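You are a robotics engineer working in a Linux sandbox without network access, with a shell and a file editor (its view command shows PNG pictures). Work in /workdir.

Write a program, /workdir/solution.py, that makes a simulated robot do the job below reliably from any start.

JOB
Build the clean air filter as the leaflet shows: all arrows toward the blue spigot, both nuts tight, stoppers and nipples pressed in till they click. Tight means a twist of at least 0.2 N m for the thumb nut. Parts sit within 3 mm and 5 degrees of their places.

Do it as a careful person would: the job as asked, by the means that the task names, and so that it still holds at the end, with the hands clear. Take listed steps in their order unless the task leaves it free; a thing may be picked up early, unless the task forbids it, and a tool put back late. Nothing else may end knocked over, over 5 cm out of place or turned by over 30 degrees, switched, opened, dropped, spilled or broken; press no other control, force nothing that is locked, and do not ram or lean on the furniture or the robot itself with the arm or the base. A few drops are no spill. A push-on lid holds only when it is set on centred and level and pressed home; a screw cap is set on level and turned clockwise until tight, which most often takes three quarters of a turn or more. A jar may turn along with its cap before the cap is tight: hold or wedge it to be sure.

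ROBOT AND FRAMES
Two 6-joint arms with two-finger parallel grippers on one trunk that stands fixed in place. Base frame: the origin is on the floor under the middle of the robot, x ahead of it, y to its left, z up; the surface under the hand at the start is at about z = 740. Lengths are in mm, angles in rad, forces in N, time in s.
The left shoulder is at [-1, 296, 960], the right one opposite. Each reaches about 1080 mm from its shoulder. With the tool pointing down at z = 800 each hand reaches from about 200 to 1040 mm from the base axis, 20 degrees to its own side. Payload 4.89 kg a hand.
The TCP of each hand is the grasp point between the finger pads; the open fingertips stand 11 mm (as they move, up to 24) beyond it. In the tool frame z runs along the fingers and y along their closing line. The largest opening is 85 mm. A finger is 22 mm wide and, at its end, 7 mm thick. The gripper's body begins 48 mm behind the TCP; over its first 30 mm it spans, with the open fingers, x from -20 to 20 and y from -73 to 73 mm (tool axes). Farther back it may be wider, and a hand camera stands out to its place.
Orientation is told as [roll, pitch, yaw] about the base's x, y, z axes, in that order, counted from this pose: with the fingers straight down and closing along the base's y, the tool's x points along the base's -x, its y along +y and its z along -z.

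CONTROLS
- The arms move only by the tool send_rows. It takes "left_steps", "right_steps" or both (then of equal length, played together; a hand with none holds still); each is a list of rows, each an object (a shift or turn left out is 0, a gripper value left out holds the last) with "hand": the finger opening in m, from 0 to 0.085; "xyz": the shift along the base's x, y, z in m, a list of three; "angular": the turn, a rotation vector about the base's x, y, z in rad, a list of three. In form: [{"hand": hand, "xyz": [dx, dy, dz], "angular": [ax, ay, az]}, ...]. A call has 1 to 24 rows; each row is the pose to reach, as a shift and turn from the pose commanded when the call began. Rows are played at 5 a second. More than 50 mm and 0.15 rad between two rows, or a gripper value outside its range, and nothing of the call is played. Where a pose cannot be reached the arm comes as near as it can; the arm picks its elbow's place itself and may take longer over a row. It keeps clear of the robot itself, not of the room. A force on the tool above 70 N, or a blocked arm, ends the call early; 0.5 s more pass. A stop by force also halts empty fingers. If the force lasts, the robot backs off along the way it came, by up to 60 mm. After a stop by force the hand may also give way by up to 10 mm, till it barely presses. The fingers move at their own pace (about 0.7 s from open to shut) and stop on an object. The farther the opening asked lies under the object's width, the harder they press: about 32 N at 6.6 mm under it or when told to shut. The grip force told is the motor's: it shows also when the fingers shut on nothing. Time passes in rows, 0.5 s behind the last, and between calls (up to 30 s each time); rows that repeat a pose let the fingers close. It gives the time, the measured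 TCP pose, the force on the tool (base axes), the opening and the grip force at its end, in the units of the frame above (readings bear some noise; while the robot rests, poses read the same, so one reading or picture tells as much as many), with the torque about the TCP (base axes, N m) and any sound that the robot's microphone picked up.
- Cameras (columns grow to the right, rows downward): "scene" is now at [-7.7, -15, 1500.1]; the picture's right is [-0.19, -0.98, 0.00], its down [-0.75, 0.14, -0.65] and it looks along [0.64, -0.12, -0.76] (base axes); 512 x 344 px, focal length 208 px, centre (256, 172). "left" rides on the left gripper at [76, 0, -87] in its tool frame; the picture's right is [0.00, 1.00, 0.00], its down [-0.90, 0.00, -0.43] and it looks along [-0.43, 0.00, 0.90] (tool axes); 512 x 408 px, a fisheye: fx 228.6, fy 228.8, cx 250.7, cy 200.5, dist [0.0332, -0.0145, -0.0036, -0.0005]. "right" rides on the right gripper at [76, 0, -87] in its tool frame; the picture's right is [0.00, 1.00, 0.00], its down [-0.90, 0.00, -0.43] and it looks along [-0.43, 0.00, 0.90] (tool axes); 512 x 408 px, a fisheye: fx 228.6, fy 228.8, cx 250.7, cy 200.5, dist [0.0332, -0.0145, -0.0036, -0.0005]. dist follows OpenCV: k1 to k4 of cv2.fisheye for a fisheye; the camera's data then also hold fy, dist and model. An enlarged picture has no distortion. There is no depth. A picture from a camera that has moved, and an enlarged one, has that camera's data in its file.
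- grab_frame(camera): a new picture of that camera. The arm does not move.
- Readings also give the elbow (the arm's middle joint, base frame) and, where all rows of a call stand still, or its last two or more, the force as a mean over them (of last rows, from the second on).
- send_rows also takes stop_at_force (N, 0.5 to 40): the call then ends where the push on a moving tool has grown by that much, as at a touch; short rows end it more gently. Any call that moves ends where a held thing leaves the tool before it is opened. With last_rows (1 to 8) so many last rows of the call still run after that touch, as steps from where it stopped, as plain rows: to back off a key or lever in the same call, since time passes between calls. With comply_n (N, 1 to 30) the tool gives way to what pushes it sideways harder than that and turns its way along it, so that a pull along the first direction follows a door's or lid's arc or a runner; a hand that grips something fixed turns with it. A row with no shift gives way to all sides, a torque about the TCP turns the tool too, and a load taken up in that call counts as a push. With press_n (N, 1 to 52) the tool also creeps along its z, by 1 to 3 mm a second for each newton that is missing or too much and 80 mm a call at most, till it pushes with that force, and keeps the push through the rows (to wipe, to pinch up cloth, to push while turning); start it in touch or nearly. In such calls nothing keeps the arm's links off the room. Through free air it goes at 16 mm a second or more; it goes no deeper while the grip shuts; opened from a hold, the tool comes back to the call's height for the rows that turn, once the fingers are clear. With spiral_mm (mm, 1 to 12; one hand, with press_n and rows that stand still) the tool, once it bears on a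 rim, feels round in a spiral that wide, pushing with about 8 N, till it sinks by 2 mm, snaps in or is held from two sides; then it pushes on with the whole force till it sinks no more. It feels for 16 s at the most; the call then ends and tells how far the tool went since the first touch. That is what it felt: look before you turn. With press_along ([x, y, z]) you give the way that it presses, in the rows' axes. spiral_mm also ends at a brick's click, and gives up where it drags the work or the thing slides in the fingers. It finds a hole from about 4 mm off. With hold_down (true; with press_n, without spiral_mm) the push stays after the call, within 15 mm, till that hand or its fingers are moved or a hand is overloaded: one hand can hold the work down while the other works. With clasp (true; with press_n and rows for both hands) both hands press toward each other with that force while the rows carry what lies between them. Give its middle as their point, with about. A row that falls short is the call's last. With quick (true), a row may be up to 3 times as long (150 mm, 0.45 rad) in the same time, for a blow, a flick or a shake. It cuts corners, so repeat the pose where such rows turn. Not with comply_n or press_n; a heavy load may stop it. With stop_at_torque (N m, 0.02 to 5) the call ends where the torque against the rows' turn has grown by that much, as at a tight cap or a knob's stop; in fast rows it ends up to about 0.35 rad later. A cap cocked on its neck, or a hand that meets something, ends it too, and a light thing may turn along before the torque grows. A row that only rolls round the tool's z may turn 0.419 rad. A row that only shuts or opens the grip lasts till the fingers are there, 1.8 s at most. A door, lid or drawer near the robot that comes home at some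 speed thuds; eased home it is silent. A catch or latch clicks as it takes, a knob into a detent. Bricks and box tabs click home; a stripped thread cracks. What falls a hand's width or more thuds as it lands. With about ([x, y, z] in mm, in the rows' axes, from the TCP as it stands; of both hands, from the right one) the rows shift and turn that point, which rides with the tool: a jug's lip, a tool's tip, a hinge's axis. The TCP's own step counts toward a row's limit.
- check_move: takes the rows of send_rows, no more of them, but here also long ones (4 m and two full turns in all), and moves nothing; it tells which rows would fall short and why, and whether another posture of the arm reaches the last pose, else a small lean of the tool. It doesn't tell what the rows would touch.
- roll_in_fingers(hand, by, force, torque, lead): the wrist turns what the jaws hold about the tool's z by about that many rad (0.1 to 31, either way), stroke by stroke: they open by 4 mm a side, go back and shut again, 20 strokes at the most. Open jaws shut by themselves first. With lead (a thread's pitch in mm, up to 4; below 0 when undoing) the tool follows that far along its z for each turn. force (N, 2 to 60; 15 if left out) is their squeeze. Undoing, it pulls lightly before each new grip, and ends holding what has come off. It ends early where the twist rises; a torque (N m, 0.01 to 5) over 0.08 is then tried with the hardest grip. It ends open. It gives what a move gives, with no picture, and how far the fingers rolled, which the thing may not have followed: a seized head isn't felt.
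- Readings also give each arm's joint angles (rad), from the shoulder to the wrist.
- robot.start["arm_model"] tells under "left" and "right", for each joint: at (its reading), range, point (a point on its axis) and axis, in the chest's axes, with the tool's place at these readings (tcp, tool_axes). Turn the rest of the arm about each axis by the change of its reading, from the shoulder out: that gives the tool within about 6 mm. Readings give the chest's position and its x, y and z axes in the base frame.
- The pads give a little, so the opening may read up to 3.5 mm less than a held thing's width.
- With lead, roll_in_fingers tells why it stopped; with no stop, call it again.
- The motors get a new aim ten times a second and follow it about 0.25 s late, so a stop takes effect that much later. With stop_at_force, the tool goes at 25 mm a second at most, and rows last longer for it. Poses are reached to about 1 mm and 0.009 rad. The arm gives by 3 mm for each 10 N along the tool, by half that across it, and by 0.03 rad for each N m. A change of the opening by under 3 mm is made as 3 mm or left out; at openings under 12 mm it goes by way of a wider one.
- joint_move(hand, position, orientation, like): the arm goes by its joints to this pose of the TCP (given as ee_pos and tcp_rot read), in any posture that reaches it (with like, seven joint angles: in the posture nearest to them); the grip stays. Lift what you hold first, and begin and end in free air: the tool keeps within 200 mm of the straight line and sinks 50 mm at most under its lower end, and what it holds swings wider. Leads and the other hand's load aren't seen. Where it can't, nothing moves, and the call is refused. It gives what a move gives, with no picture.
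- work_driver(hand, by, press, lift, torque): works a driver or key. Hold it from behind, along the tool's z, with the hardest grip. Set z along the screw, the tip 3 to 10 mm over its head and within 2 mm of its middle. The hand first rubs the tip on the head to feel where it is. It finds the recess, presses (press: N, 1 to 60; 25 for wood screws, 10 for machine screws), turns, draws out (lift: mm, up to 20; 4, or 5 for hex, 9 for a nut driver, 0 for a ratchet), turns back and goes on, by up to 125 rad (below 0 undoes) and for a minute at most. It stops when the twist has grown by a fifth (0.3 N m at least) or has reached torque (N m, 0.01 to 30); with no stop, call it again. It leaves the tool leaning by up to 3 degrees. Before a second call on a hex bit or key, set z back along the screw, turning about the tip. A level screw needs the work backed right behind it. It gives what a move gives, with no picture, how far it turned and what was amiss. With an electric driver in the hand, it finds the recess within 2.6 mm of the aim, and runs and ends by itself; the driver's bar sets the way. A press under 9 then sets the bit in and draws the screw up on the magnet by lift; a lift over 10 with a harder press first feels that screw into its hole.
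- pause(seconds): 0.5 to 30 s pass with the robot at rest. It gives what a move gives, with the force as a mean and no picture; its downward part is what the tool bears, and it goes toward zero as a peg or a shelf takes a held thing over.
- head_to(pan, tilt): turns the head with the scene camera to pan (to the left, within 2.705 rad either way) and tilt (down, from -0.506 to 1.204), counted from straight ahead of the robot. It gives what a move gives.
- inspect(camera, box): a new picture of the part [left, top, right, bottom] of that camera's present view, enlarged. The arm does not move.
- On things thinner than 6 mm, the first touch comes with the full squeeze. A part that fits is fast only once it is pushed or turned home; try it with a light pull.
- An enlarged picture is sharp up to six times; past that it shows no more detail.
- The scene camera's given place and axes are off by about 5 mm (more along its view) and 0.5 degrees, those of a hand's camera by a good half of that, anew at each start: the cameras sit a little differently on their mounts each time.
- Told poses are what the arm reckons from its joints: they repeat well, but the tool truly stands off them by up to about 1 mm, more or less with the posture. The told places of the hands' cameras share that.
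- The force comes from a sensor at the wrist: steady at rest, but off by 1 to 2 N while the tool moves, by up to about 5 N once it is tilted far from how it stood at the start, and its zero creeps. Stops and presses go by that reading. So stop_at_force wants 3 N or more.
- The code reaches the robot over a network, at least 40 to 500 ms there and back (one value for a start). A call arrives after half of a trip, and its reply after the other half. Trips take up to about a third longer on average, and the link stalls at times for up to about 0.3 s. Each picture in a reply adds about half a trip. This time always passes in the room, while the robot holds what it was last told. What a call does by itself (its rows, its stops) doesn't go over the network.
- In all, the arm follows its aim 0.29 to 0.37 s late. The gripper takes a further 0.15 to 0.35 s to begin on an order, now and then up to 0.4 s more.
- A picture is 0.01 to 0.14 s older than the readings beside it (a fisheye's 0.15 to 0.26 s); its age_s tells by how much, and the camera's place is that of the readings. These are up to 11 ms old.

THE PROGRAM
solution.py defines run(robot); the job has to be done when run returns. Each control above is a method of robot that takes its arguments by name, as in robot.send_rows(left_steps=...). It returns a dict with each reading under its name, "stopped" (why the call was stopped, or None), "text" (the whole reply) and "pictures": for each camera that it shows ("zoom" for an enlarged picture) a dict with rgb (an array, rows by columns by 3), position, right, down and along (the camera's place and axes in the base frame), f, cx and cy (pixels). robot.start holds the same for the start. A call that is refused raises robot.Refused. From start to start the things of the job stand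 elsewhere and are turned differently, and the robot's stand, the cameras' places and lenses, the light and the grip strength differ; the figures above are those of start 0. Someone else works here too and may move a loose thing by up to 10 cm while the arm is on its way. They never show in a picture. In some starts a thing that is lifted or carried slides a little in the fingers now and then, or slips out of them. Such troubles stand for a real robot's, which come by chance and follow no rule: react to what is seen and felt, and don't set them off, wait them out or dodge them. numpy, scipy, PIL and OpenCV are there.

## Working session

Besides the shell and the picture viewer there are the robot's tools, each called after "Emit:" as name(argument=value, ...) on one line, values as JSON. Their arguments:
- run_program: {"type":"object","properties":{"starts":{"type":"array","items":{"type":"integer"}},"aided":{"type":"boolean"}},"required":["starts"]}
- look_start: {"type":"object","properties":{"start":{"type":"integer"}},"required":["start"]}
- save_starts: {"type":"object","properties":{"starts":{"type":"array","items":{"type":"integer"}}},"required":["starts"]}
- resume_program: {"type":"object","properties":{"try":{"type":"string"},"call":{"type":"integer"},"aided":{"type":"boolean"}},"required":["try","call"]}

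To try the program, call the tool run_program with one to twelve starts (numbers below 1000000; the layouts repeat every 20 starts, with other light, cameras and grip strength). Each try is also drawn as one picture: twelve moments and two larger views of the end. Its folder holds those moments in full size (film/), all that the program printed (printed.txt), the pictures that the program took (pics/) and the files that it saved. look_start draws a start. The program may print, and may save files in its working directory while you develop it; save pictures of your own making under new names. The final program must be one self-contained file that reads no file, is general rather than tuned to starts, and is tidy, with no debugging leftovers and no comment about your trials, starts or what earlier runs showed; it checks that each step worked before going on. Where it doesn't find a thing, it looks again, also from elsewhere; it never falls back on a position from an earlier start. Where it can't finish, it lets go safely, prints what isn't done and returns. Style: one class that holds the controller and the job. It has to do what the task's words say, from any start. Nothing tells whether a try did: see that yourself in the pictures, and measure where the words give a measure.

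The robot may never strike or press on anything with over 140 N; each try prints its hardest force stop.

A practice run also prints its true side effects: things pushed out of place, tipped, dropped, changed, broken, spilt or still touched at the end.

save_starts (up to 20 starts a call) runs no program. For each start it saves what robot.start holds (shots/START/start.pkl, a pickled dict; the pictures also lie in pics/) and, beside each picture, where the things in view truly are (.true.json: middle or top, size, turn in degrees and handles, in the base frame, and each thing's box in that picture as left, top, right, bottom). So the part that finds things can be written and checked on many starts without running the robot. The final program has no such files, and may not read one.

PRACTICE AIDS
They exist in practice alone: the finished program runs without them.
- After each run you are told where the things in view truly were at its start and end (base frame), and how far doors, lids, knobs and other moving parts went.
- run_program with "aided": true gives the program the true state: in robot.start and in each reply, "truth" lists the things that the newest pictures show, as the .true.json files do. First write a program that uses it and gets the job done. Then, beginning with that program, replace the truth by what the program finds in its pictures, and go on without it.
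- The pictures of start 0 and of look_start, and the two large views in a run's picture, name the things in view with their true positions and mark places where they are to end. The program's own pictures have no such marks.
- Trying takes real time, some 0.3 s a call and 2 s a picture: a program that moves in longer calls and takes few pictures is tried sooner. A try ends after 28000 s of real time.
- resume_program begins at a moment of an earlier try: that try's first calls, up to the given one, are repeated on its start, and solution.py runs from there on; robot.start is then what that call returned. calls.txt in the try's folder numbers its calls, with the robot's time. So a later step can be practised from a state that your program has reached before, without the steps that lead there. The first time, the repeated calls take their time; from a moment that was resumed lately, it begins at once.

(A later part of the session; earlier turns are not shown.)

```bash
cd /workdir && cat src/25_arm.py src/30_vision.py
```

```text
# ---------------------------------------------------------------- the arms and the hands

SIDE = {"left": 1, "right": -1}
OTHER = {"left": "right", "right": "left"}
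SHOULDER = np.array([60.0, 420.0, 960.0])
UPPER_ARM, FOREARM, WRIST_LINK, WRIST_TO_TCP = 425.0, 392.0, 100.0, 242.1
CAMERA = shift(76, 0, -87) @ turn(Y, -25.5) @ turn(Z, 90)
CAMERA_BOX = (60, 97, -14, 14, -114, -82)
PARK = {"left": shift(330, 400, 1250) @ TOOL_DOWN, "right": shift(300, -285, 1300) @ TOOL_DOWN}


def posture(hand, poses):
    """For a stack of tool poses: how far they are within the arm's limits, the wrist's roll, and balls around the arm."""
    mirror = np.array([1, SIDE[hand], 1])
    x, z = poses[:, :3, 0] * mirror, poses[:, :3, 2] * mirror
    wrist = poses[:, :3, 3] * mirror - SHOULDER - WRIST_TO_TCP * z
    radius = np.maximum(np.hypot(wrist[:, 0], wrist[:, 1]), 135)
    pan = np.arctan2(wrist[:, 1], wrist[:, 0]) + np.arcsin(134 / radius)
    ahead = np.stack([np.cos(pan), np.sin(pan), 0 * pan], 1)
    outward = np.cross(Z, ahead)
    link = unit(np.cross(z, outward))
    fore_end = wrist - WRIST_LINK * link + 127 * outward
    far, high = (fore_end * ahead).sum(1), fore_end[:, 2]
    bend = np.arccos(np.clip((far ** 2 + high ** 2 - UPPER_ARM ** 2 - FOREARM ** 2) / (2 * UPPER_ARM * FOREARM), -1, 1))
    lift = np.arctan2(far, high) - np.arctan2(FOREARM * np.sin(bend), UPPER_ARM + FOREARM * np.cos(bend))
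    pitch = lift + bend - np.arctan2(-link[:, 2], (link * ahead).sum(1))
    roll = np.arctan2(-(x * np.cross(link, z)).sum(1), -(x * link).sum(1)) * SIDE[hand]
    elbow = UPPER_ARM * (np.sin(lift)[:, None] * ahead + np.cos(lift)[:, None] * Z) - 7 * outward
    balls = [elbow + (fore_end - elbow) * f for f in (0.3, 0.6, 0.8)] + [fore_end + 20 * outward]
    balls += [elbow + 20 * outward, wrist - WRIST_LINK * link - 15 * link, wrist - 15 * z, wrist + 55 * z]
    balls = (np.stack(balls, 1) + SHOULDER) * mirror
    parked = apply(PARK[OTHER[hand]], [(0, 0, -40), (0, 0, -200)])
    apart = np.linalg.norm(balls[:, :, None] - parked, axis=-1).min((1, 2))
    leeway = [bend - 0.22, 2.75 - bend, pitch + 1, 2.97 - np.abs(roll), 0.9 - np.abs((z * outward).sum(1)),
              radius / 220 - 1, apart / 185 - 1]
    return np.min(leeway, 0), roll, balls


def fingertip(opening):
    """How far the fingertips stand beyond the TCP."""
    return np.interp(opening, [27, 55, 85], [24, 20, 11])


def finger_boxes(opening):
    h, tip = opening / 2, fingertip(opening)
    one = [(-11, 11, h, h + 7, tip - 38, tip), (-7.5, 7.5, h + 5, h + 13, tip - 46, tip - 7),
           (-13.5, 13.5, h + 5, h + 30, tip - 58, tip - 42), (-19.5, 19.5, 8, 48 + h / 2, -58, tip - 60),
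           (-19.5, 19.5, 8, 68, -90, -58)]
    return one + [(x0, x1, -y1, -y0, z0, z1) for x0, x1, y0, y1, z0, z1 in one]


PALM_BOXES = [(-30, 30, -42, 42, -105, -50), (-38, 38, -38, 38, -160, -90), (-53, -30, -20, 20, -120, -83)]


@lru_cache(None)
def hand_points(opening):
    """Points on the hand, and the room that each of them needs."""
    boxes = finger_boxes(opening)
    fine = np.vstack([box_points(box, 6.5) for box in boxes[:2] + boxes[5:7]])
    coarse = np.vstack([box_points(box, 22) for box in [*boxes[2:5], *boxes[7:], *PALM_BOXES, CAMERA_BOX]])
    return np.vstack([fine, coarse]), np.repeat([0.0, 3.0], [len(fine), len(coarse)])


def clearances(hand, poses, opening, boxes, load=None):
    """For a stack of tool poses, the gap from the arm, the hand and its load to the boxes; -99 if out of reach."""
    leeway, _, balls = posture(hand, poses)
    points, room = hand_points(round(opening))
    if load is not None:
        points, room = np.vstack([points, load]), np.append(room, np.zeros(len(load)))
    gaps = np.full(len(poses), -99.0)
    for i in np.flatnonzero(leeway > 0):
        camera = apply(poses[i], [(90, 0, -100)])
        if np.linalg.norm(balls[i, :4] - camera, axis=1).min() > 85:
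            near = [box for box, gap in zip(boxes, box_distances(poses[i, None, :3, 3], boxes)[:, 0]) if gap < 230]
            gaps[i] = (box_distances(balls[i], boxes) - 50).min()
            if near:
                gaps[i] = min(gaps[i], (box_distances(apply(poses[i], points), near) - room).min())
    return gaps


def sweep(hand, start, goal, step=45.0):
    """Poses on a straight line, close enough to be rows; the wrist rolls evenly, within its range."""
    roll = posture(hand, np.array([start, goal]))[1]
    lean = swing(start[:3, 2], goal[:3, 2])
    count = int(distance(start, goal) / step) + 1
    while True:
        shares = np.arange(1, count + 1) / count
        poses = np.array([twist(f * lean) @ start for f in shares])
        poses[:, :3, 3] = start[:3, 3] + shares[:, None] * (goal[:3, 3] - start[:3, 3])
        lag = posture(hand, poses)[1] - roll[0] - shares * (roll[1] - roll[0])
        poses = poses @ np.array([twist(Z * a) for a in lag])
        widest = max(degrees_between(a, b) for a, b in zip([start, *poses], poses))
        if widest < 8 or count > 90:
            return poses
        count = max(count + 1, min(int(count * widest / 7.8), 91))


@lru_cache(None)
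def part_points(kind):
    return np.vstack([box_points(box, 30 if kind == "cover" else 14) for box in BOXES[kind]])


def raised(pose, level, opening, load=None):
    """The tool pose, lifted if need be so that no point of the hand or its load is below the level."""
    points = hand_points(round(opening))[0]
    lowest = apply(pose, points if load is None else np.vstack([points, load]))[:, 2].min()
    return shift(z=max(0.0, level - lowest)) @ pose


def upright(pose):
    """The tool pose, swung about the TCP so that the fingers point straight down."""
    return swung(pose, pose[:3, 2], -Z)


def moved_to(pose, point):
    return shift(*(point - pose[:3, 3])) @ pose


def crossing(hand, start, goal, opening, room, load=None):
    """Poses that lead above everything on the table, from over the start to over the goal; None if there are none."""
    hub = np.array([500, -50 + 190 * SIDE[hand], 1050])
    for level in (CRUISE_Z, CRUISE_Z + 70, CRUISE_Z + 160):
        first, last = (raised(pose, level, opening, load) for pose in (start, goal))
        needed = min(8.0, clearances(hand, np.array([first, last]), opening, room, load).min() - 2)
        straight = [raised(upright(pose), level, opening, load) for pose in (first, last)]
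        drawn_in = [moved_to(pose, hub) for pose in (first, *straight, last)]
        for detour in ([], straight, drawn_in[3:], drawn_in[:1], drawn_in) if needed > -6 else ():
            stops = [first, *detour, last]
            legs = [sweep(hand, a, b, 45 if load is None else 30) for a, b in zip(stops, stops[1:])]
            if all(clearances(hand, leg, opening, room, load).min() > needed for leg in legs):
                return np.vstack([first[None], *legs])
    return None


def lowered(hand, poses, opening, boxes, load, ends):
    """A crossing that carries its load no higher than it must: some 35 mm above the boxes."""
    boxes, sink, free = swollen(boxes, 12), np.zeros(len(poses)), np.arange(len(poses))
    for depth in range(0, 130, 10):
        free = free[clearances(hand, shift(z=-depth - 15) @ poses[free], opening, boxes, load) > 5]
        sink[free] = depth
    sink[[0, -1]] = np.minimum(sink[[0, -1]], poses[[0, -1], 2, 3] - [end[2, 3] for end in ends])
    rows_apart = np.abs(np.subtract.outer(*[np.arange(len(poses))] * 2))
    sink = (sink + 25 * np.maximum(rows_apart - 1, 0)).min(1)
    return np.array([shift(z=-depth) @ pose for depth, pose in zip(sink, poses)])
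# ---------------------------------------------------------------- pictures

def project(pic, points):
    """The pixels at which points of the base frame show in a picture."""
    c = (points - pic.pose[:3, 3]) @ pic.pose[:3, :3]
    if pic.dist is None:
        scale = 1 / np.maximum(c[..., 2], 1.0)
    else:
        r = np.maximum(np.hypot(c[..., 0], c[..., 1]), 1e-9)
        theta = np.minimum(np.arctan2(r, c[..., 2]), 1.4)
        scale = theta * np.polyval([*pic.dist[::-1], 1], theta ** 2) / r
    return c[..., :2] * scale[..., None] * pic.focal + pic.centre


def in_view(pic, points, boxes=()):
    """Which points fall inside the picture and are hidden neither by the hand nor by the boxes."""
    uv, eye = project(pic, points), pic.pose[:3, 3]
    inside = ((uv > 3) & (uv < np.array(pic.rgb.shape[1::-1]) - 4)).all(-1)
    inside &= unit(points - eye) @ pic.pose[:3, 2] > 0.48
    return inside & ~hidden(points, eye, [*pic.hand_boxes, *boxes])


def sample(image, uv):
    flat = uv.reshape(-1, 2).astype(np.float32)
    rows = np.resize(flat, (len(flat) // 1024 + 1, 1024, 2))
    values = cv2.remap(image, rows, None, cv2.INTER_LINEAR)
    return values.reshape(-1, *image.shape[2:])[:len(flat)].reshape(*uv.shape[:-1], *image.shape[2:])


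def colours_at(pic, points):
    return sample(pic.rgb, project(pic, points))


def edge_field(rgb, blur):
    """For each pixel the strength (0 to 1) of a sharp edge, as a vector at twice the angle of its normal."""
    smooth = cv2.GaussianBlur(rgb, (0, 0), blur)
    gx, gy = cv2.Scharr(smooth, -1, 1, 0, scale=1 / 32), cv2.Scharr(smooth, -1, 0, 1, scale=1 / 32)
    doubled = np.stack([(gx * gx - gy * gy).sum(-1), 2 * (gx * gy).sum(-1)], -1)
    power = np.linalg.norm(doubled, axis=-1) + 1e-6
    strength = np.sqrt(power)
    noise = 2.5 * np.median(strength[smooth.sum(-1) > 20]) + 0.2
    window = np.ones((2 * round(1.5 * blur) + 1,) * 2, np.uint8)
    wide = np.ones((2 * round(4 * blur) + 1,) * 2, np.uint8)
    ridge = strength - cv2.morphologyEx(strength, cv2.MORPH_OPEN, wide)
    peak = cv2.GaussianBlur(cv2.dilate(ridge, window), (0, 0), blur)
    return doubled * (ridge / (peak + noise) / power)[..., None]


def edge_response(pic, uv, normals, blur=1.0):
    if blur not in pic.fields:
        pic.fields[blur] = edge_field(pic.rgb, blur)
    field = sample(pic.fields[blur], uv)
    nx, ny = normals[..., 0], normals[..., 1]
    return field[..., 0] * (nx * nx - ny * ny) + field[..., 1] * 2 * nx * ny


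def visible_edges(pic, edges, pose, boxes=()):
    rows = edges(apply(inv(pose), pic.pose[:3, 3]))
    return rows[in_view(pic, apply(pose, rows[:, :3]), boxes)]


def draw_edges(pic, rows, poses):
    """Pixels and normals of model edges, for one pose or a stack of poses."""
    turned = np.swapaxes(poses[..., :3, :3], -1, -2)
    points = rows[:, :3] @ turned + poses[..., None, :3, 3]
    uv = project(pic, points)
    along = unit(project(pic, points + 0.2 * rows[:, 3:] @ turned) - uv)
    return uv, along[..., ::-1] * [1, -1]


def nearest_edges(pic, uv, normals, reach):
    """For each point, the offset along its normal to the most likely edge, and that edge's strength."""
    offsets = np.arange(-np.ceil(2 * reach) - 1, np.ceil(2 * reach) + 1.5)
    response = edge_response(pic, uv[:, None] + offsets[:, None] * normals[:, None], normals[:, None])
    left, mid, right = response[:, :-2], response[:, 1:-1], response[:, 2:]
    peaks = np.where((mid >= left) & (mid > right), np.maximum(mid, 0), 0)
    i, k = np.arange(len(uv)), (peaks * np.exp(-0.5 * (offsets[1:-1] / reach) ** 2)).argmax(1)
    bend = np.minimum(left[i, k] - 2 * mid[i, k] + right[i, k], -1e-6)
    return offsets[1:-1][k] + np.clip(0.5 * (left[i, k] - right[i, k]) / bend, -1, 1), peaks[i, k]


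def adjust(pics, draw, spread, reach):
    """Finds the parameters that lay draw(parameters) on the pictures' edges; spread is their prior deviation.

    Returns them and the share of the drawn edges that the pictures confirm.
    """
    spread = np.asarray(spread, float)
    free, x = np.flatnonzero(spread), np.zeros(len(spread))
    for reach in np.geomspace(max(reach, 1.5), 1.5, 7):
        drawn = draw(x)
        uv, normals = (np.vstack(column) for column in zip(*drawn))
        found = [nearest_edges(pic, *d, reach) for pic, d in zip(pics, drawn)]
        offset, strength = (np.concatenate(column) for column in zip(*found))
        moved = [np.vstack([d[0] for d in draw(x + 0.01 * np.eye(len(x))[i])]) for i in free]
        slope = np.stack([((m - uv) * normals).sum(1) / 0.01 for m in moved], 1)
        step, prior = np.zeros(len(free)), spread[free] ** -2.0
        for _ in range(6):
            weight = 0.3 * strength ** 2 / (1 + ((offset - slope @ step) / reach) ** 2) ** 2
            step = np.linalg.solve(slope.T * weight @ slope + np.diag(prior), slope.T @ (weight * offset) - prior * x[free])
        x[free] += step
    return x, float(np.mean(np.minimum(strength / 0.4, 1) * np.exp(-0.5 * ((offset - slope @ step) / 1.3) ** 2)))


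FLAT = (10, 10, 0, 0, 0, 10)


def fit(pics, edges, pose, spread=FLAT, reach=2.0, axes=np.eye(3), boxes=()):
    """Refines a pose that is right to about reach mm. Returns it and its score from 0 to 1."""
    seen = [(pic, visible_edges(pic, edges, pose, boxes)) for pic in pics]
    seen = [(pic, rows) for pic, rows in seen if len(rows) > 15]
    if not seen:
        return pose, 0.0
    pixels = max(reach * pic.focal[0] / distance(pic.pose, pose) for pic, _ in seen)
    step, score = adjust([pic for pic, _ in seen],
                         lambda x: [draw_edges(pic, rows, nudged(pose, x, axes)) for pic, rows in seen], spread, pixels)
    return nudged(pose, step, axes), score


def best_of(pics, edges, pose, steps, blur, axes=np.eye(3), boxes=()):
    """Of the poses that the steps lead to, the one whose edges the pictures show best, and how well."""
    poses = np.array([nudged(pose, np.array(step, float), axes) for step in steps])
    total, count = np.zeros(len(poses)), 50 * len(pics)
    for pic in pics:
        rows = visible_edges(pic, edges, pose, boxes)
        if len(rows):
            rows = rows[::len(rows) // 150 + 1]
            total, count = total + edge_response(pic, *draw_edges(pic, rows, poses), blur).sum(1), count + len(rows)
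    return poses[total.argmax()], total.max() / count


def track(pics, edges, pose, limits, axes=np.eye(3), boxes=()):
    """Like fit, for a pose that may be off by up to the limits. Where these are wide, a grid is searched first."""
    lines = [np.linspace(-limit, limit, 2 * round(limit / step) + 1) if limit > 4 else [0]
             for limit, step in zip(limits, (1.5, 1.5, 1.5, 4, 4, 4))]
    guess, _ = best_of(pics, edges, pose, list(product(*lines)), 2.0, axes, boxes)
    near, far = (fit(pics, edges, start, np.divide(limits, 3), 1.5, axes, boxes) for start in (pose, guess))
    return far if far[1] > near[1] + 0.05 else near


def plane_grid(middle, radius, z, res):
    steps = np.arange(-radius, radius, res)
    ys, xs = np.meshgrid(steps, steps, indexing="ij")
    return np.stack([middle[0] + xs, middle[1] + ys, 0 * xs + z], -1)


def plane_edges(pics, middle, radius, z, res, boxes=()):
    """The edges that the pictures show on the level plane at z, as complex numbers on a grid."""
    grid = plane_grid(middle, radius, z, res)
    field, views = np.zeros(grid.shape[:2], np.complex64), np.zeros(grid.shape[:2], np.float32)
    for pic in pics:
        coarse = in_view(pic, grid[2::4, 2::4], boxes).astype(np.uint8)
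        seen = cv2.erode(cv2.resize(coarse, grid.shape[:2], interpolation=cv2.INTER_NEAREST), np.ones((3, 3)))
        if seen.sum() > 100:
            pixel = abs(pic.pose[2, 3] - z) / pic.focal[0]
            image = sample(cv2.GaussianBlur(pic.rgb, (0, 0), max(0.4 * res / pixel, 0.3)), project(pic, grid))
            field += edge_field(image, 1.0) @ [1, 1j] * seen
            views += seen
    return Thing(grid=grid, res=res, field=field / np.maximum(views, 1))


def match(plane, rows, yaws, count):
    """Searches a plane for a flat edge pattern. Returns up to count poses with their scores, the best first."""
    side, res = len(plane.grid), plane.res
    size = fft.next_fast_len(side + int(np.abs(rows[:, :2]).max() * 1.2 / res))
    spectrum = fft.fft2(plane.field, (size, size))
    best, best_yaw = np.zeros((side, side), np.float32), np.zeros((side, side))
    for yaw in yaws:
        spin = np.exp(1j * np.radians(yaw))
        where, along = (rows[:, 0] + 1j * rows[:, 1]) * spin / res, (rows[:, 3] + 1j * rows[:, 4]) * spin
        pattern = np.zeros((size, size), np.complex64)
        np.add.at(pattern, (np.rint(where.imag).astype(int), np.rint(where.real).astype(int)), -along ** 2 / len(rows))
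        score = fft.ifft2(spectrum * fft.fft2(pattern).conj()).real[:side, :side]
        best_yaw[score > best] = yaw
        best = np.maximum(best, score)
    peaks = np.argwhere((best == cv2.dilate(best, np.ones((2 * round(5 / res) + 1,) * 2))) & (best > 0.1))
    peaks = sorted(map(tuple, peaks), key=lambda peak: -best[peak])[:count]
    return [(shift(*plane.grid[peak]) @ turn(Z, best_yaw[peak]), best[peak]) for peak in peaks]


def picture_of(shot, mount=np.eye(4), tool=None, opening=85):
    """A camera's picture, with the camera's pose corrected by the error of its mount."""
    pose = shift(*shot["position"])
    pose[:3, :3] = Rotation.from_matrix(np.stack([shot["right"], shot["down"], shot["along"]], 1)).as_matrix()
    hand = [] if tool is None else placed_boxes(tool, finger_boxes(opening) + PALM_BOXES)
    dist = shot.get("dist")
    return Thing(rgb=shot["rgb"].astype(np.float32), pose=pose @ mount, dist=dist, fields={},
                 focal=np.array([shot["f"], shot.get("fy", shot["f"])]),
                 centre=np.array([shot["cx"], shot["cy"]]) - (0.5 if dist is None else 0.7),
                 hand_boxes=swollen(hand, 0.8))


def locate(pics, edges, middle, radius, z, res, yaws):
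    """The pose and the score of the best fit of a level, flat edge model anywhere around the middle."""
    rows = edges(500 * Z)
    guesses = match(plane_edges(pics, middle, radius, z, res), rows[rows[:, 2] == 0], yaws, 4)
    return max((fit(pics, edges, guess, reach=2.5 * res) for guess, _ in guesses), key=lambda f: f[1], default=(None, 0.0))
```

```bash
cd /workdir && cat src/40_find.py
```

```text
# ---------------------------------------------------------------- finding things

def find_fixtures(pics):
    """The poses of the table, the leaflet, the housing and the block, or None if one of them is in doubt."""
    found = {"table": locate(pics, EDGES["table"], (700, -100), 850, TABLE_Z, 5.0, np.arange(-12, 12.5))}
    table = found["table"][0]
    if table is None:
        return None
    for kind, height in (("housing", 68), ("block", 16)):
        found[kind] = locate(pics, EDGES[kind], table[:2, 3] - (100, 0), 380, TABLE_Z + height, 2.5, np.arange(0, 180, 2))
    steps = [(x, y, 0, 0, 0, a) for x, y, a in product(range(-90, 91, 9), range(-135, 136, 9), range(-12, 13, 3))]
    leaflet, _ = best_of(pics[-2:], EDGES["leaflet"], table @ shift(130, 0, 4) @ turn(Y, 29), steps, 2.0)
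    found["leaflet"] = fit(pics, EDGES["leaflet"], leaflet, reach=8)
    if min(score for _, score in found.values()) < 0.45:
        return None
    poses = {kind: pose for kind, (pose, _) in found.items()}
    return {**poses, "housing": red_to_blue(pics, "housing", poses["housing"])}


def red_to_blue(pics, kind, pose):
    """The pose of the housing or the cover, turned round if need be so that its red and blue marks fit."""
    def agreement(guess):
        marks = apply(guess, RED_AND_BLUE[kind])
        return sum(colours_at(pic, marks) @ [1, 0, -1] @ ([1, -1] * in_view(pic, marks)) for pic in pics)

    return max((pose, pose @ turn(Z, 180)), key=agreement)


def fit_mount(pics, edges, poses):
    """Fits the error of a camera's mount together with the poses of the flat marks that its pictures show."""
    error, score = np.eye(4), 0.0
    for reach in (6.0, 2.0):
        boxes = [placed_boxes(poses[0], BOXES["housing"]) if i else [] for i in range(len(poses))]
        seen = [(pic, i, visible_edges(pic, edges[i], pose, boxes[i])) for pic in pics for i, pose in enumerate(poses)]
        seen = [view for view in seen if len(view[2]) > 15]
        if len(seen) < 4:
            return error, poses, 0.0

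        def draw(x, seen=seen, error=error, poses=poses):
            mount = nudged(error, x[:6])
            return [draw_edges(Thing(**{**vars(pic), "pose": pic.pose @ mount}), rows, nudged(poses[i], x[6 + 6 * i:12 + 6 * i]))
                    for pic, i, rows in seen]

        x, score = adjust([view[0] for view in seen], draw, [3, 3, 4, 0.4, 0.4, 0.4] + [5, 5, 0.1, 0, 0, 2] * len(poses), reach)
        error, poses = nudged(error, x[:6]), [nudged(pose, x[6 + 6 * i:12 + 6 * i]) for i, pose in enumerate(poses)]
    return error, poses, score


def table_colour(pic, table, boxes):
    """The log colour of the bare table in a picture."""
    ground = apply(table, [(x, y, 0) for x, y in product(range(-335, 340, 12), range(-485, 490, 12))])
    ground = ground[in_view(pic, ground, boxes)]
    return np.median(np.log(colours_at(pic, ground) + 2), 0) if len(ground) else np.full(3, np.nan)


def silhouette(pic, kind, pose):
    """The log colours of the pixels inside a turned part's outline, and of those just around it."""
    mask = np.zeros(pic.rgb.shape[:2], np.uint8)
    rings = [apply(pose, circle(r, z, 2)[:, :3]) for z, r in PROFILES[kind]]
    for pair in zip(rings, rings[1:]):
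        cv2.fillConvexPoly(mask, cv2.convexHull(np.rint(project(pic, np.vstack(pair))).astype(np.int32)), 1)
    scale = pic.focal[0] / distance(pic.pose, pose)
    inside, outside = (cv2.distanceTransform(m, cv2.DIST_L2, 3) / scale for m in (mask, 1 - mask))
    return np.log(pic.rgb[inside > 1.2] + 2), np.log(pic.rgb[(outside > 1.2) & (outside < 4)] + 2)


def facing(pic, pose, points, normal):
    """How squarely the camera looks at points on a part's face: 1 from straight ahead, 0 from the side."""
    return unit(apply(inv(pose), pic.pose[:3, 3]) - np.mean(points, 0)) @ normal


def reads_as(pic, pose, word):
    """How well the label on a cartridge's top matches a word, from -1 to 1."""
    ink = cv2.putText(np.zeros((60, 200), np.uint8), word, (5, 40), cv2.FONT_HERSHEY_DUPLEX, 1, 255, 4)
    left, top, width, height = cv2.boundingRect(ink)
    rows = round(4 * LETTER_HEIGHTS[word])
    ink = cv2.resize(ink[top:top + height, left:left + width], (100, rows), interpolation=cv2.INTER_AREA)
    ink = np.pad(ink, (((34 - rows) // 2,) * 2, (2, 2))).astype(np.float32)
    xs, ys = np.meshgrid(np.arange(-5, 5, 0.25), np.arange(-3.2, 24.8, 0.25), indexing="ij")
    label = np.log(colours_at(pic, apply(pose, np.stack([xs, ys, 0 * xs + 30], -1))).sum(-1) + 6)
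    ink, label = (cv2.GaussianBlur(image, (0, 0), 1.5) - cv2.GaussianBlur(image, (0, 0), 10) for image in (ink, label))
    return cv2.matchTemplate(label, ink, cv2.TM_CCOEFF_NORMED).max()


def look_of(pic, kind, pose):
    """How a part looks, as in STEPS, and how well its colour fills its outline (0 to 1)."""
    if kind == "cartridge":
        face = np.array([(x, y, 30) for x in (-6.3, 6.3) for y in (-24, -21, -9, -5, 0, 5, 10, 15, 20, 25)])
        arrow = [(x, -15.2, 30) for x in (-3, 0, 2)]
        on_top = facing(pic, pose, face, Z) > 0.3
        if not on_top:
            sides = [(apply(turn(X, a), face - (a != 180) * 2.5 * Z), apply(turn(X, a), Z)) for a in (90, 180, 270)]
            face = max(sides, key=lambda side: facing(pic, pose, *side))[0]
        colour, ink = (np.median(np.log(colours_at(pic, apply(pose, points)) + 2), 0) for points in (face, arrow))
        marks, fill = (np.nan, np.nan), 1.0
        if on_top:
            marks = np.clip(ink[1] - colour[1], -0.25, 0.25), 0.6 * (reads_as(pic, pose, "CARBON") - reads_as(pic, pose, "MESH"))
            fill = float(abs(marks[0]) > 0.2)
    else:
        inside, around = silhouette(pic, kind, pose)
        if min(len(inside), len(around)) < 10:
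            return np.zeros(4), 0.0
        colour, other = np.median(inside, 0), np.median(around, 0)
        alike = [(np.abs(c - colour).sum(1) < np.abs(c - other).sum(1)).mean() for c in (inside, around)]
        marks, fill = (0.25 * (colour[1] - other[1]), np.nan), alike[0] - alike[1]
    return np.array([*tint_of(colour - pic.ground), *marks]), fill


def tint_of(colours):
    return colours[..., [0, 2]] - colours[..., [1]]


def unlikeness(look, step):
    """How far a look is from a step's. Glare pales strong colours, so their strength counts less than their hue."""
    seen, meant = (np.r_[tint[:2] / np.hypot(1, np.linalg.norm(tint[:2]) / 1.2), tint[2:]] for tint in (look, step.look))
    return np.linalg.norm(np.nan_to_num(seen - meant))


def middle_of(part):
    return apply(part.pose, MIDDLES[part.kind])


def recognised(pic, kind, pose, score):
    """The part at the pose, or None if the picture shows no such colours there."""
    look, fill = look_of(pic, kind, pose)
    if fill > 0.55 and min(unlikeness(look, step) for step in STEPS if step.kind == kind) < 0.45:
        return Thing(kind=kind, pose=pose, look=look, score=score)
    return None


def turned_edges(edges, attitude, height):
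    """The edges that a part in that attitude shows to a camera that high above it."""
    rows = edges(apply(inv(attitude), height * Z))
    return np.hstack([apply(attitude, rows[:, :3]), rows[:, 3:] @ attitude[:3, :3].T])


def find_parts(pic, middle, radius, boxes):
    """The small parts that rest on the table around the middle in their usual way."""
    parts = []
    for kind, height, yaw_step in (("cartridge", 60, 6), ("nut", 15, 360), ("stopper", 8, 10), ("nipple", 8, 8)):
        rest = RESTS[kind]
        rows = turned_edges(EDGES[kind], rest, 2000)
        plane = plane_edges([pic], middle, radius, TABLE_Z + height, 1.0, boxes)
        for guess, _ in match(plane, rows[rows[:, 2] > height - 4], range(0, 360, yaw_step), 10):
            pose = shift(z=-height) @ guess @ rest
            for start in [pose, pose @ OVERTURNED[kind]] if kind in PROFILES else [pose]:
                pose, score = fit([pic], EDGES[kind], start, reach=1.5, boxes=boxes)
                if score > 0.54 and in_view(pic, apply(pose, part_points(kind)), boxes).mean() > 0.75:
                    parts.append(recognised(pic, kind, levelled(kind, pose), score))
    return distinct(filter(None, parts))


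def has_gone(pic, part, boxes):
    """Whether a picture shows a part's place well, but not the part."""
    shown = in_view(pic, apply(part.pose, part_points(part.kind)), boxes).mean() > 0.9
    return shown and fit([pic], EDGES[part.kind], part.pose, boxes=boxes)[1] < 0.45


def distinct(parts):
    """Of parts that would overlap, only the one that was seen best."""
    kept = []
    for part in sorted(parts, key=lambda p: -p.score - (p.kind in ("cartridge", "cover"))):
        if not overlaps(part, kept):
            kept.append(part)
    return kept


def overlaps(part, others):
    return any(box_distances(middle_of(part)[None], boxes_of([other])).min() < 4 for other in others)


def levelled(kind, pose):
    """The pose without the slight tilt of a measurement; a round part is also spun till its y axis is level."""
    centred = pose @ shift(*MIDDLES[kind])
    if kind in PROFILES:
        centred = centred @ twist(Z * np.arctan2(-pose[2, 1], -pose[2, 0]))
    steepest = centred[:3, np.abs(centred[2, :3]).argmax()]
    if abs(steepest[2]) > 0.9975:
        centred = swung(centred, steepest * np.sign(steepest[2]), Z)
    return centred @ inv(shift(*MIDDLES[kind]))


def right_way_round(pics, pose, boxes):
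    """Of the four poses in which a cartridge fills the same space, the one that its arrow speaks for."""
    arrow = polyline(ARROW, 30, 0.7)

    def evidence(guess):
        views = [(pic, visible_edges(pic, lambda eye: arrow, guess, boxes), facing(pic, guess, arrow[:, :3], Z)) for pic in pics]
        return sum(square * (edge_response(pic, *draw_edges(pic, rows, guess), 2.0) - 0.25).sum()
                   for pic, rows, square in views if square > 0.2 and len(rows))

    return max((pose, *(pose @ turn(axis, 180) for axis in (X, Y, Z))), key=evidence)


# ---------------------------------------------------------------- finding a part that has fallen

OUTLINES = {**EDGES, "cartridge": lambda eye: cuboid_edges(CARTRIDGE_HALF, eye, 2.5)}


def novelty(pic, grid, boxes, step):
    """Weights for the edges on a grid: low where known things show, unless the step's colour shows there."""
    eye = pic.pose[:3, 3]
    known = hidden(eye + (grid - eye) * (TABLE_Z + 1 - eye[2]) / (grid[..., 2:] - eye[2]), eye, swollen(boxes, 2.5))
    tint = tint_of(cv2.GaussianBlur(np.log(colours_at(pic, grid) + 8), (0, 0), 0.7) - pic.ground)
    own = np.linalg.norm(tint - step.look[:2], axis=-1) + 0.1 < np.linalg.norm(tint - (0.05, -0.05), axis=-1)
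    return np.where(known & ~cv2.dilate(own.astype(np.uint8), np.ones((5, 5))).astype(bool), 0.4, 1.0)


def sightings(pic, step, middle, boxes):
    """Rough poses, in any attitude, in which the step's part would fit a picture from above; the best first."""
    if step.kind in PROFILES:
        sides, res, heights = [turn(X, a) for a in range(0, 181, 15)], 1.0, (12, 80)
    else:
        sides = [turn(X, a) @ turn(Z, b) for a in range(0, 91, 15) for b in np.arange(0, 180, 15 / np.sin(np.radians(a + 1)))]
        res, heights = 2.0, (12, 45, 85)
    found, eye = [], pic.pose[:3, 3]
    for height in heights:
        plane = plane_edges([pic], middle, 180, TABLE_Z + height, res)
        plane.field *= novelty(pic, plane.grid, boxes, step)
        for side in sides:
            side = side @ inv(shift(*MIDDLES[step.kind]))
            rows = turned_edges(OUTLINES[step.kind], side, 330)
            rows[:, :2] *= 330 / (330 - rows[:, 2:3])
            weight = np.sum(rows[:, 3:5] ** 2) ** -0.7 * len(rows)
            found += [(score * weight, swung(guess, Z, eye - guess[:3, 3]) @ side)
                      for guess, score in match(plane, rows, range(0, 360, 12), 4)]
    return [pose for _, pose in sorted(found, key=lambda f: -f[0])[:400]]


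def refit(pics, kind, pose, boxes, reach, spread=4.0):
    """Like fit, with all six freedoms; a part that is mostly hidden scores less."""
    pose, score = fit(pics, OUTLINES[kind], pose, np.repeat([spread, 1.5 * spread], 3), reach, boxes=boxes)
    seen = np.mean([in_view(pic, apply(pose, part_points(kind)), swollen(boxes, -3)).mean() for pic in pics])
    return pose, score * min(1.0, 0.55 + seen)


def polish(pics, kind, pose, boxes):
    """Refits a pose from starting points all around it, for as long as its score grows."""
    hops = [shift(*size * axis) for size in (3.5, -3.5) for axis in (X, Y, Z)]
    hops += [turn(axis, size) for size in (10, -10) for axis in (X, Y, Z)[:2 if kind in PROFILES else 3]]
    best = refit(pics, kind, pose, boxes, 2.0)
    for _ in range(4):
        last, best = best, max(best, *(refit(pics, kind, best[0] @ hop, boxes, 2.0) for hop in hops), key=lambda f: f[1])
        if best[1] < last[1] + 0.02:
            break
    return best


def find_fallen(pics, step, middle, things):
    """Likely poses of the step's part, in any attitude and on anything. The first picture is from above."""
    kind, boxes = step.kind, boxes_of(things)
    opaque = boxes_of(thing for thing in things if thing.kind != "cover")
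    rough = []
    for pose in sightings(pics[0], step, middle, boxes):
        ray = unit(pics[0].pose[:3, 3] - pose[:3, 3])
        span = 40 if kind in PROFILES else 24
        pose, support = best_of(pics, OUTLINES[kind], pose, [(*ray * d, 0, 0, 0) for d in range(-span, span + 1, 3)], 3.0, boxes=opaque)
        if -12 < box_distances(apply(pose, part_points(kind)), boxes).min() < 15:
            rough.append((pose, support))
    fits = [refit(pics, kind, pose, opaque, 4.0) for pose, _ in sorted(rough, key=lambda r: -r[1])[:50]]
    if kind in PROFILES:
        fits = [(pose, score) for pose, score in fits if any(recognised(pic, kind, pose, score) for pic in pics[:2])]
    parts = distinct(Thing(kind=kind, pose=pose, score=score) for pose, score in fits if score > 0.35)
    return list(filter(None, (identify(pics, part, things) for part in parts[:4])))


def identify(pics, part, things):
    """The part near a rough pose, as several pictures show it; None if there is none that rests on something."""
    kind, opaque = part.kind, boxes_of(thing for thing in things if thing.kind != "cover")
    starts = (part.pose, part.pose @ OVERTURNED.get(kind, turn(X, 90)))
    pose, _ = max((polish(pics, kind, start, opaque) for start in starts), key=lambda f: f[1])
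    score = np.mean(sorted(refit([pic], kind, pose, opaque, 1.0, 0.7)[1] for pic in pics)[-3:])
    pose = levelled(kind, right_way_round(pics, pose, opaque) if kind == "cartridge" else pose)
    points = apply(pose, part_points(kind))
    if score < 0.6 or not -5 < box_distances(points, boxes_of(things)).min() < 6:
        return None
    views = sorted(pics, key=lambda pic: -in_view(pic, points, swollen(opaque, -3)).mean() - 0.3 * facing(pic, pose, [Z], Z))
    return next(filter(None, (recognised(pic, kind, pose, score) for pic in views[:2])), None)
```

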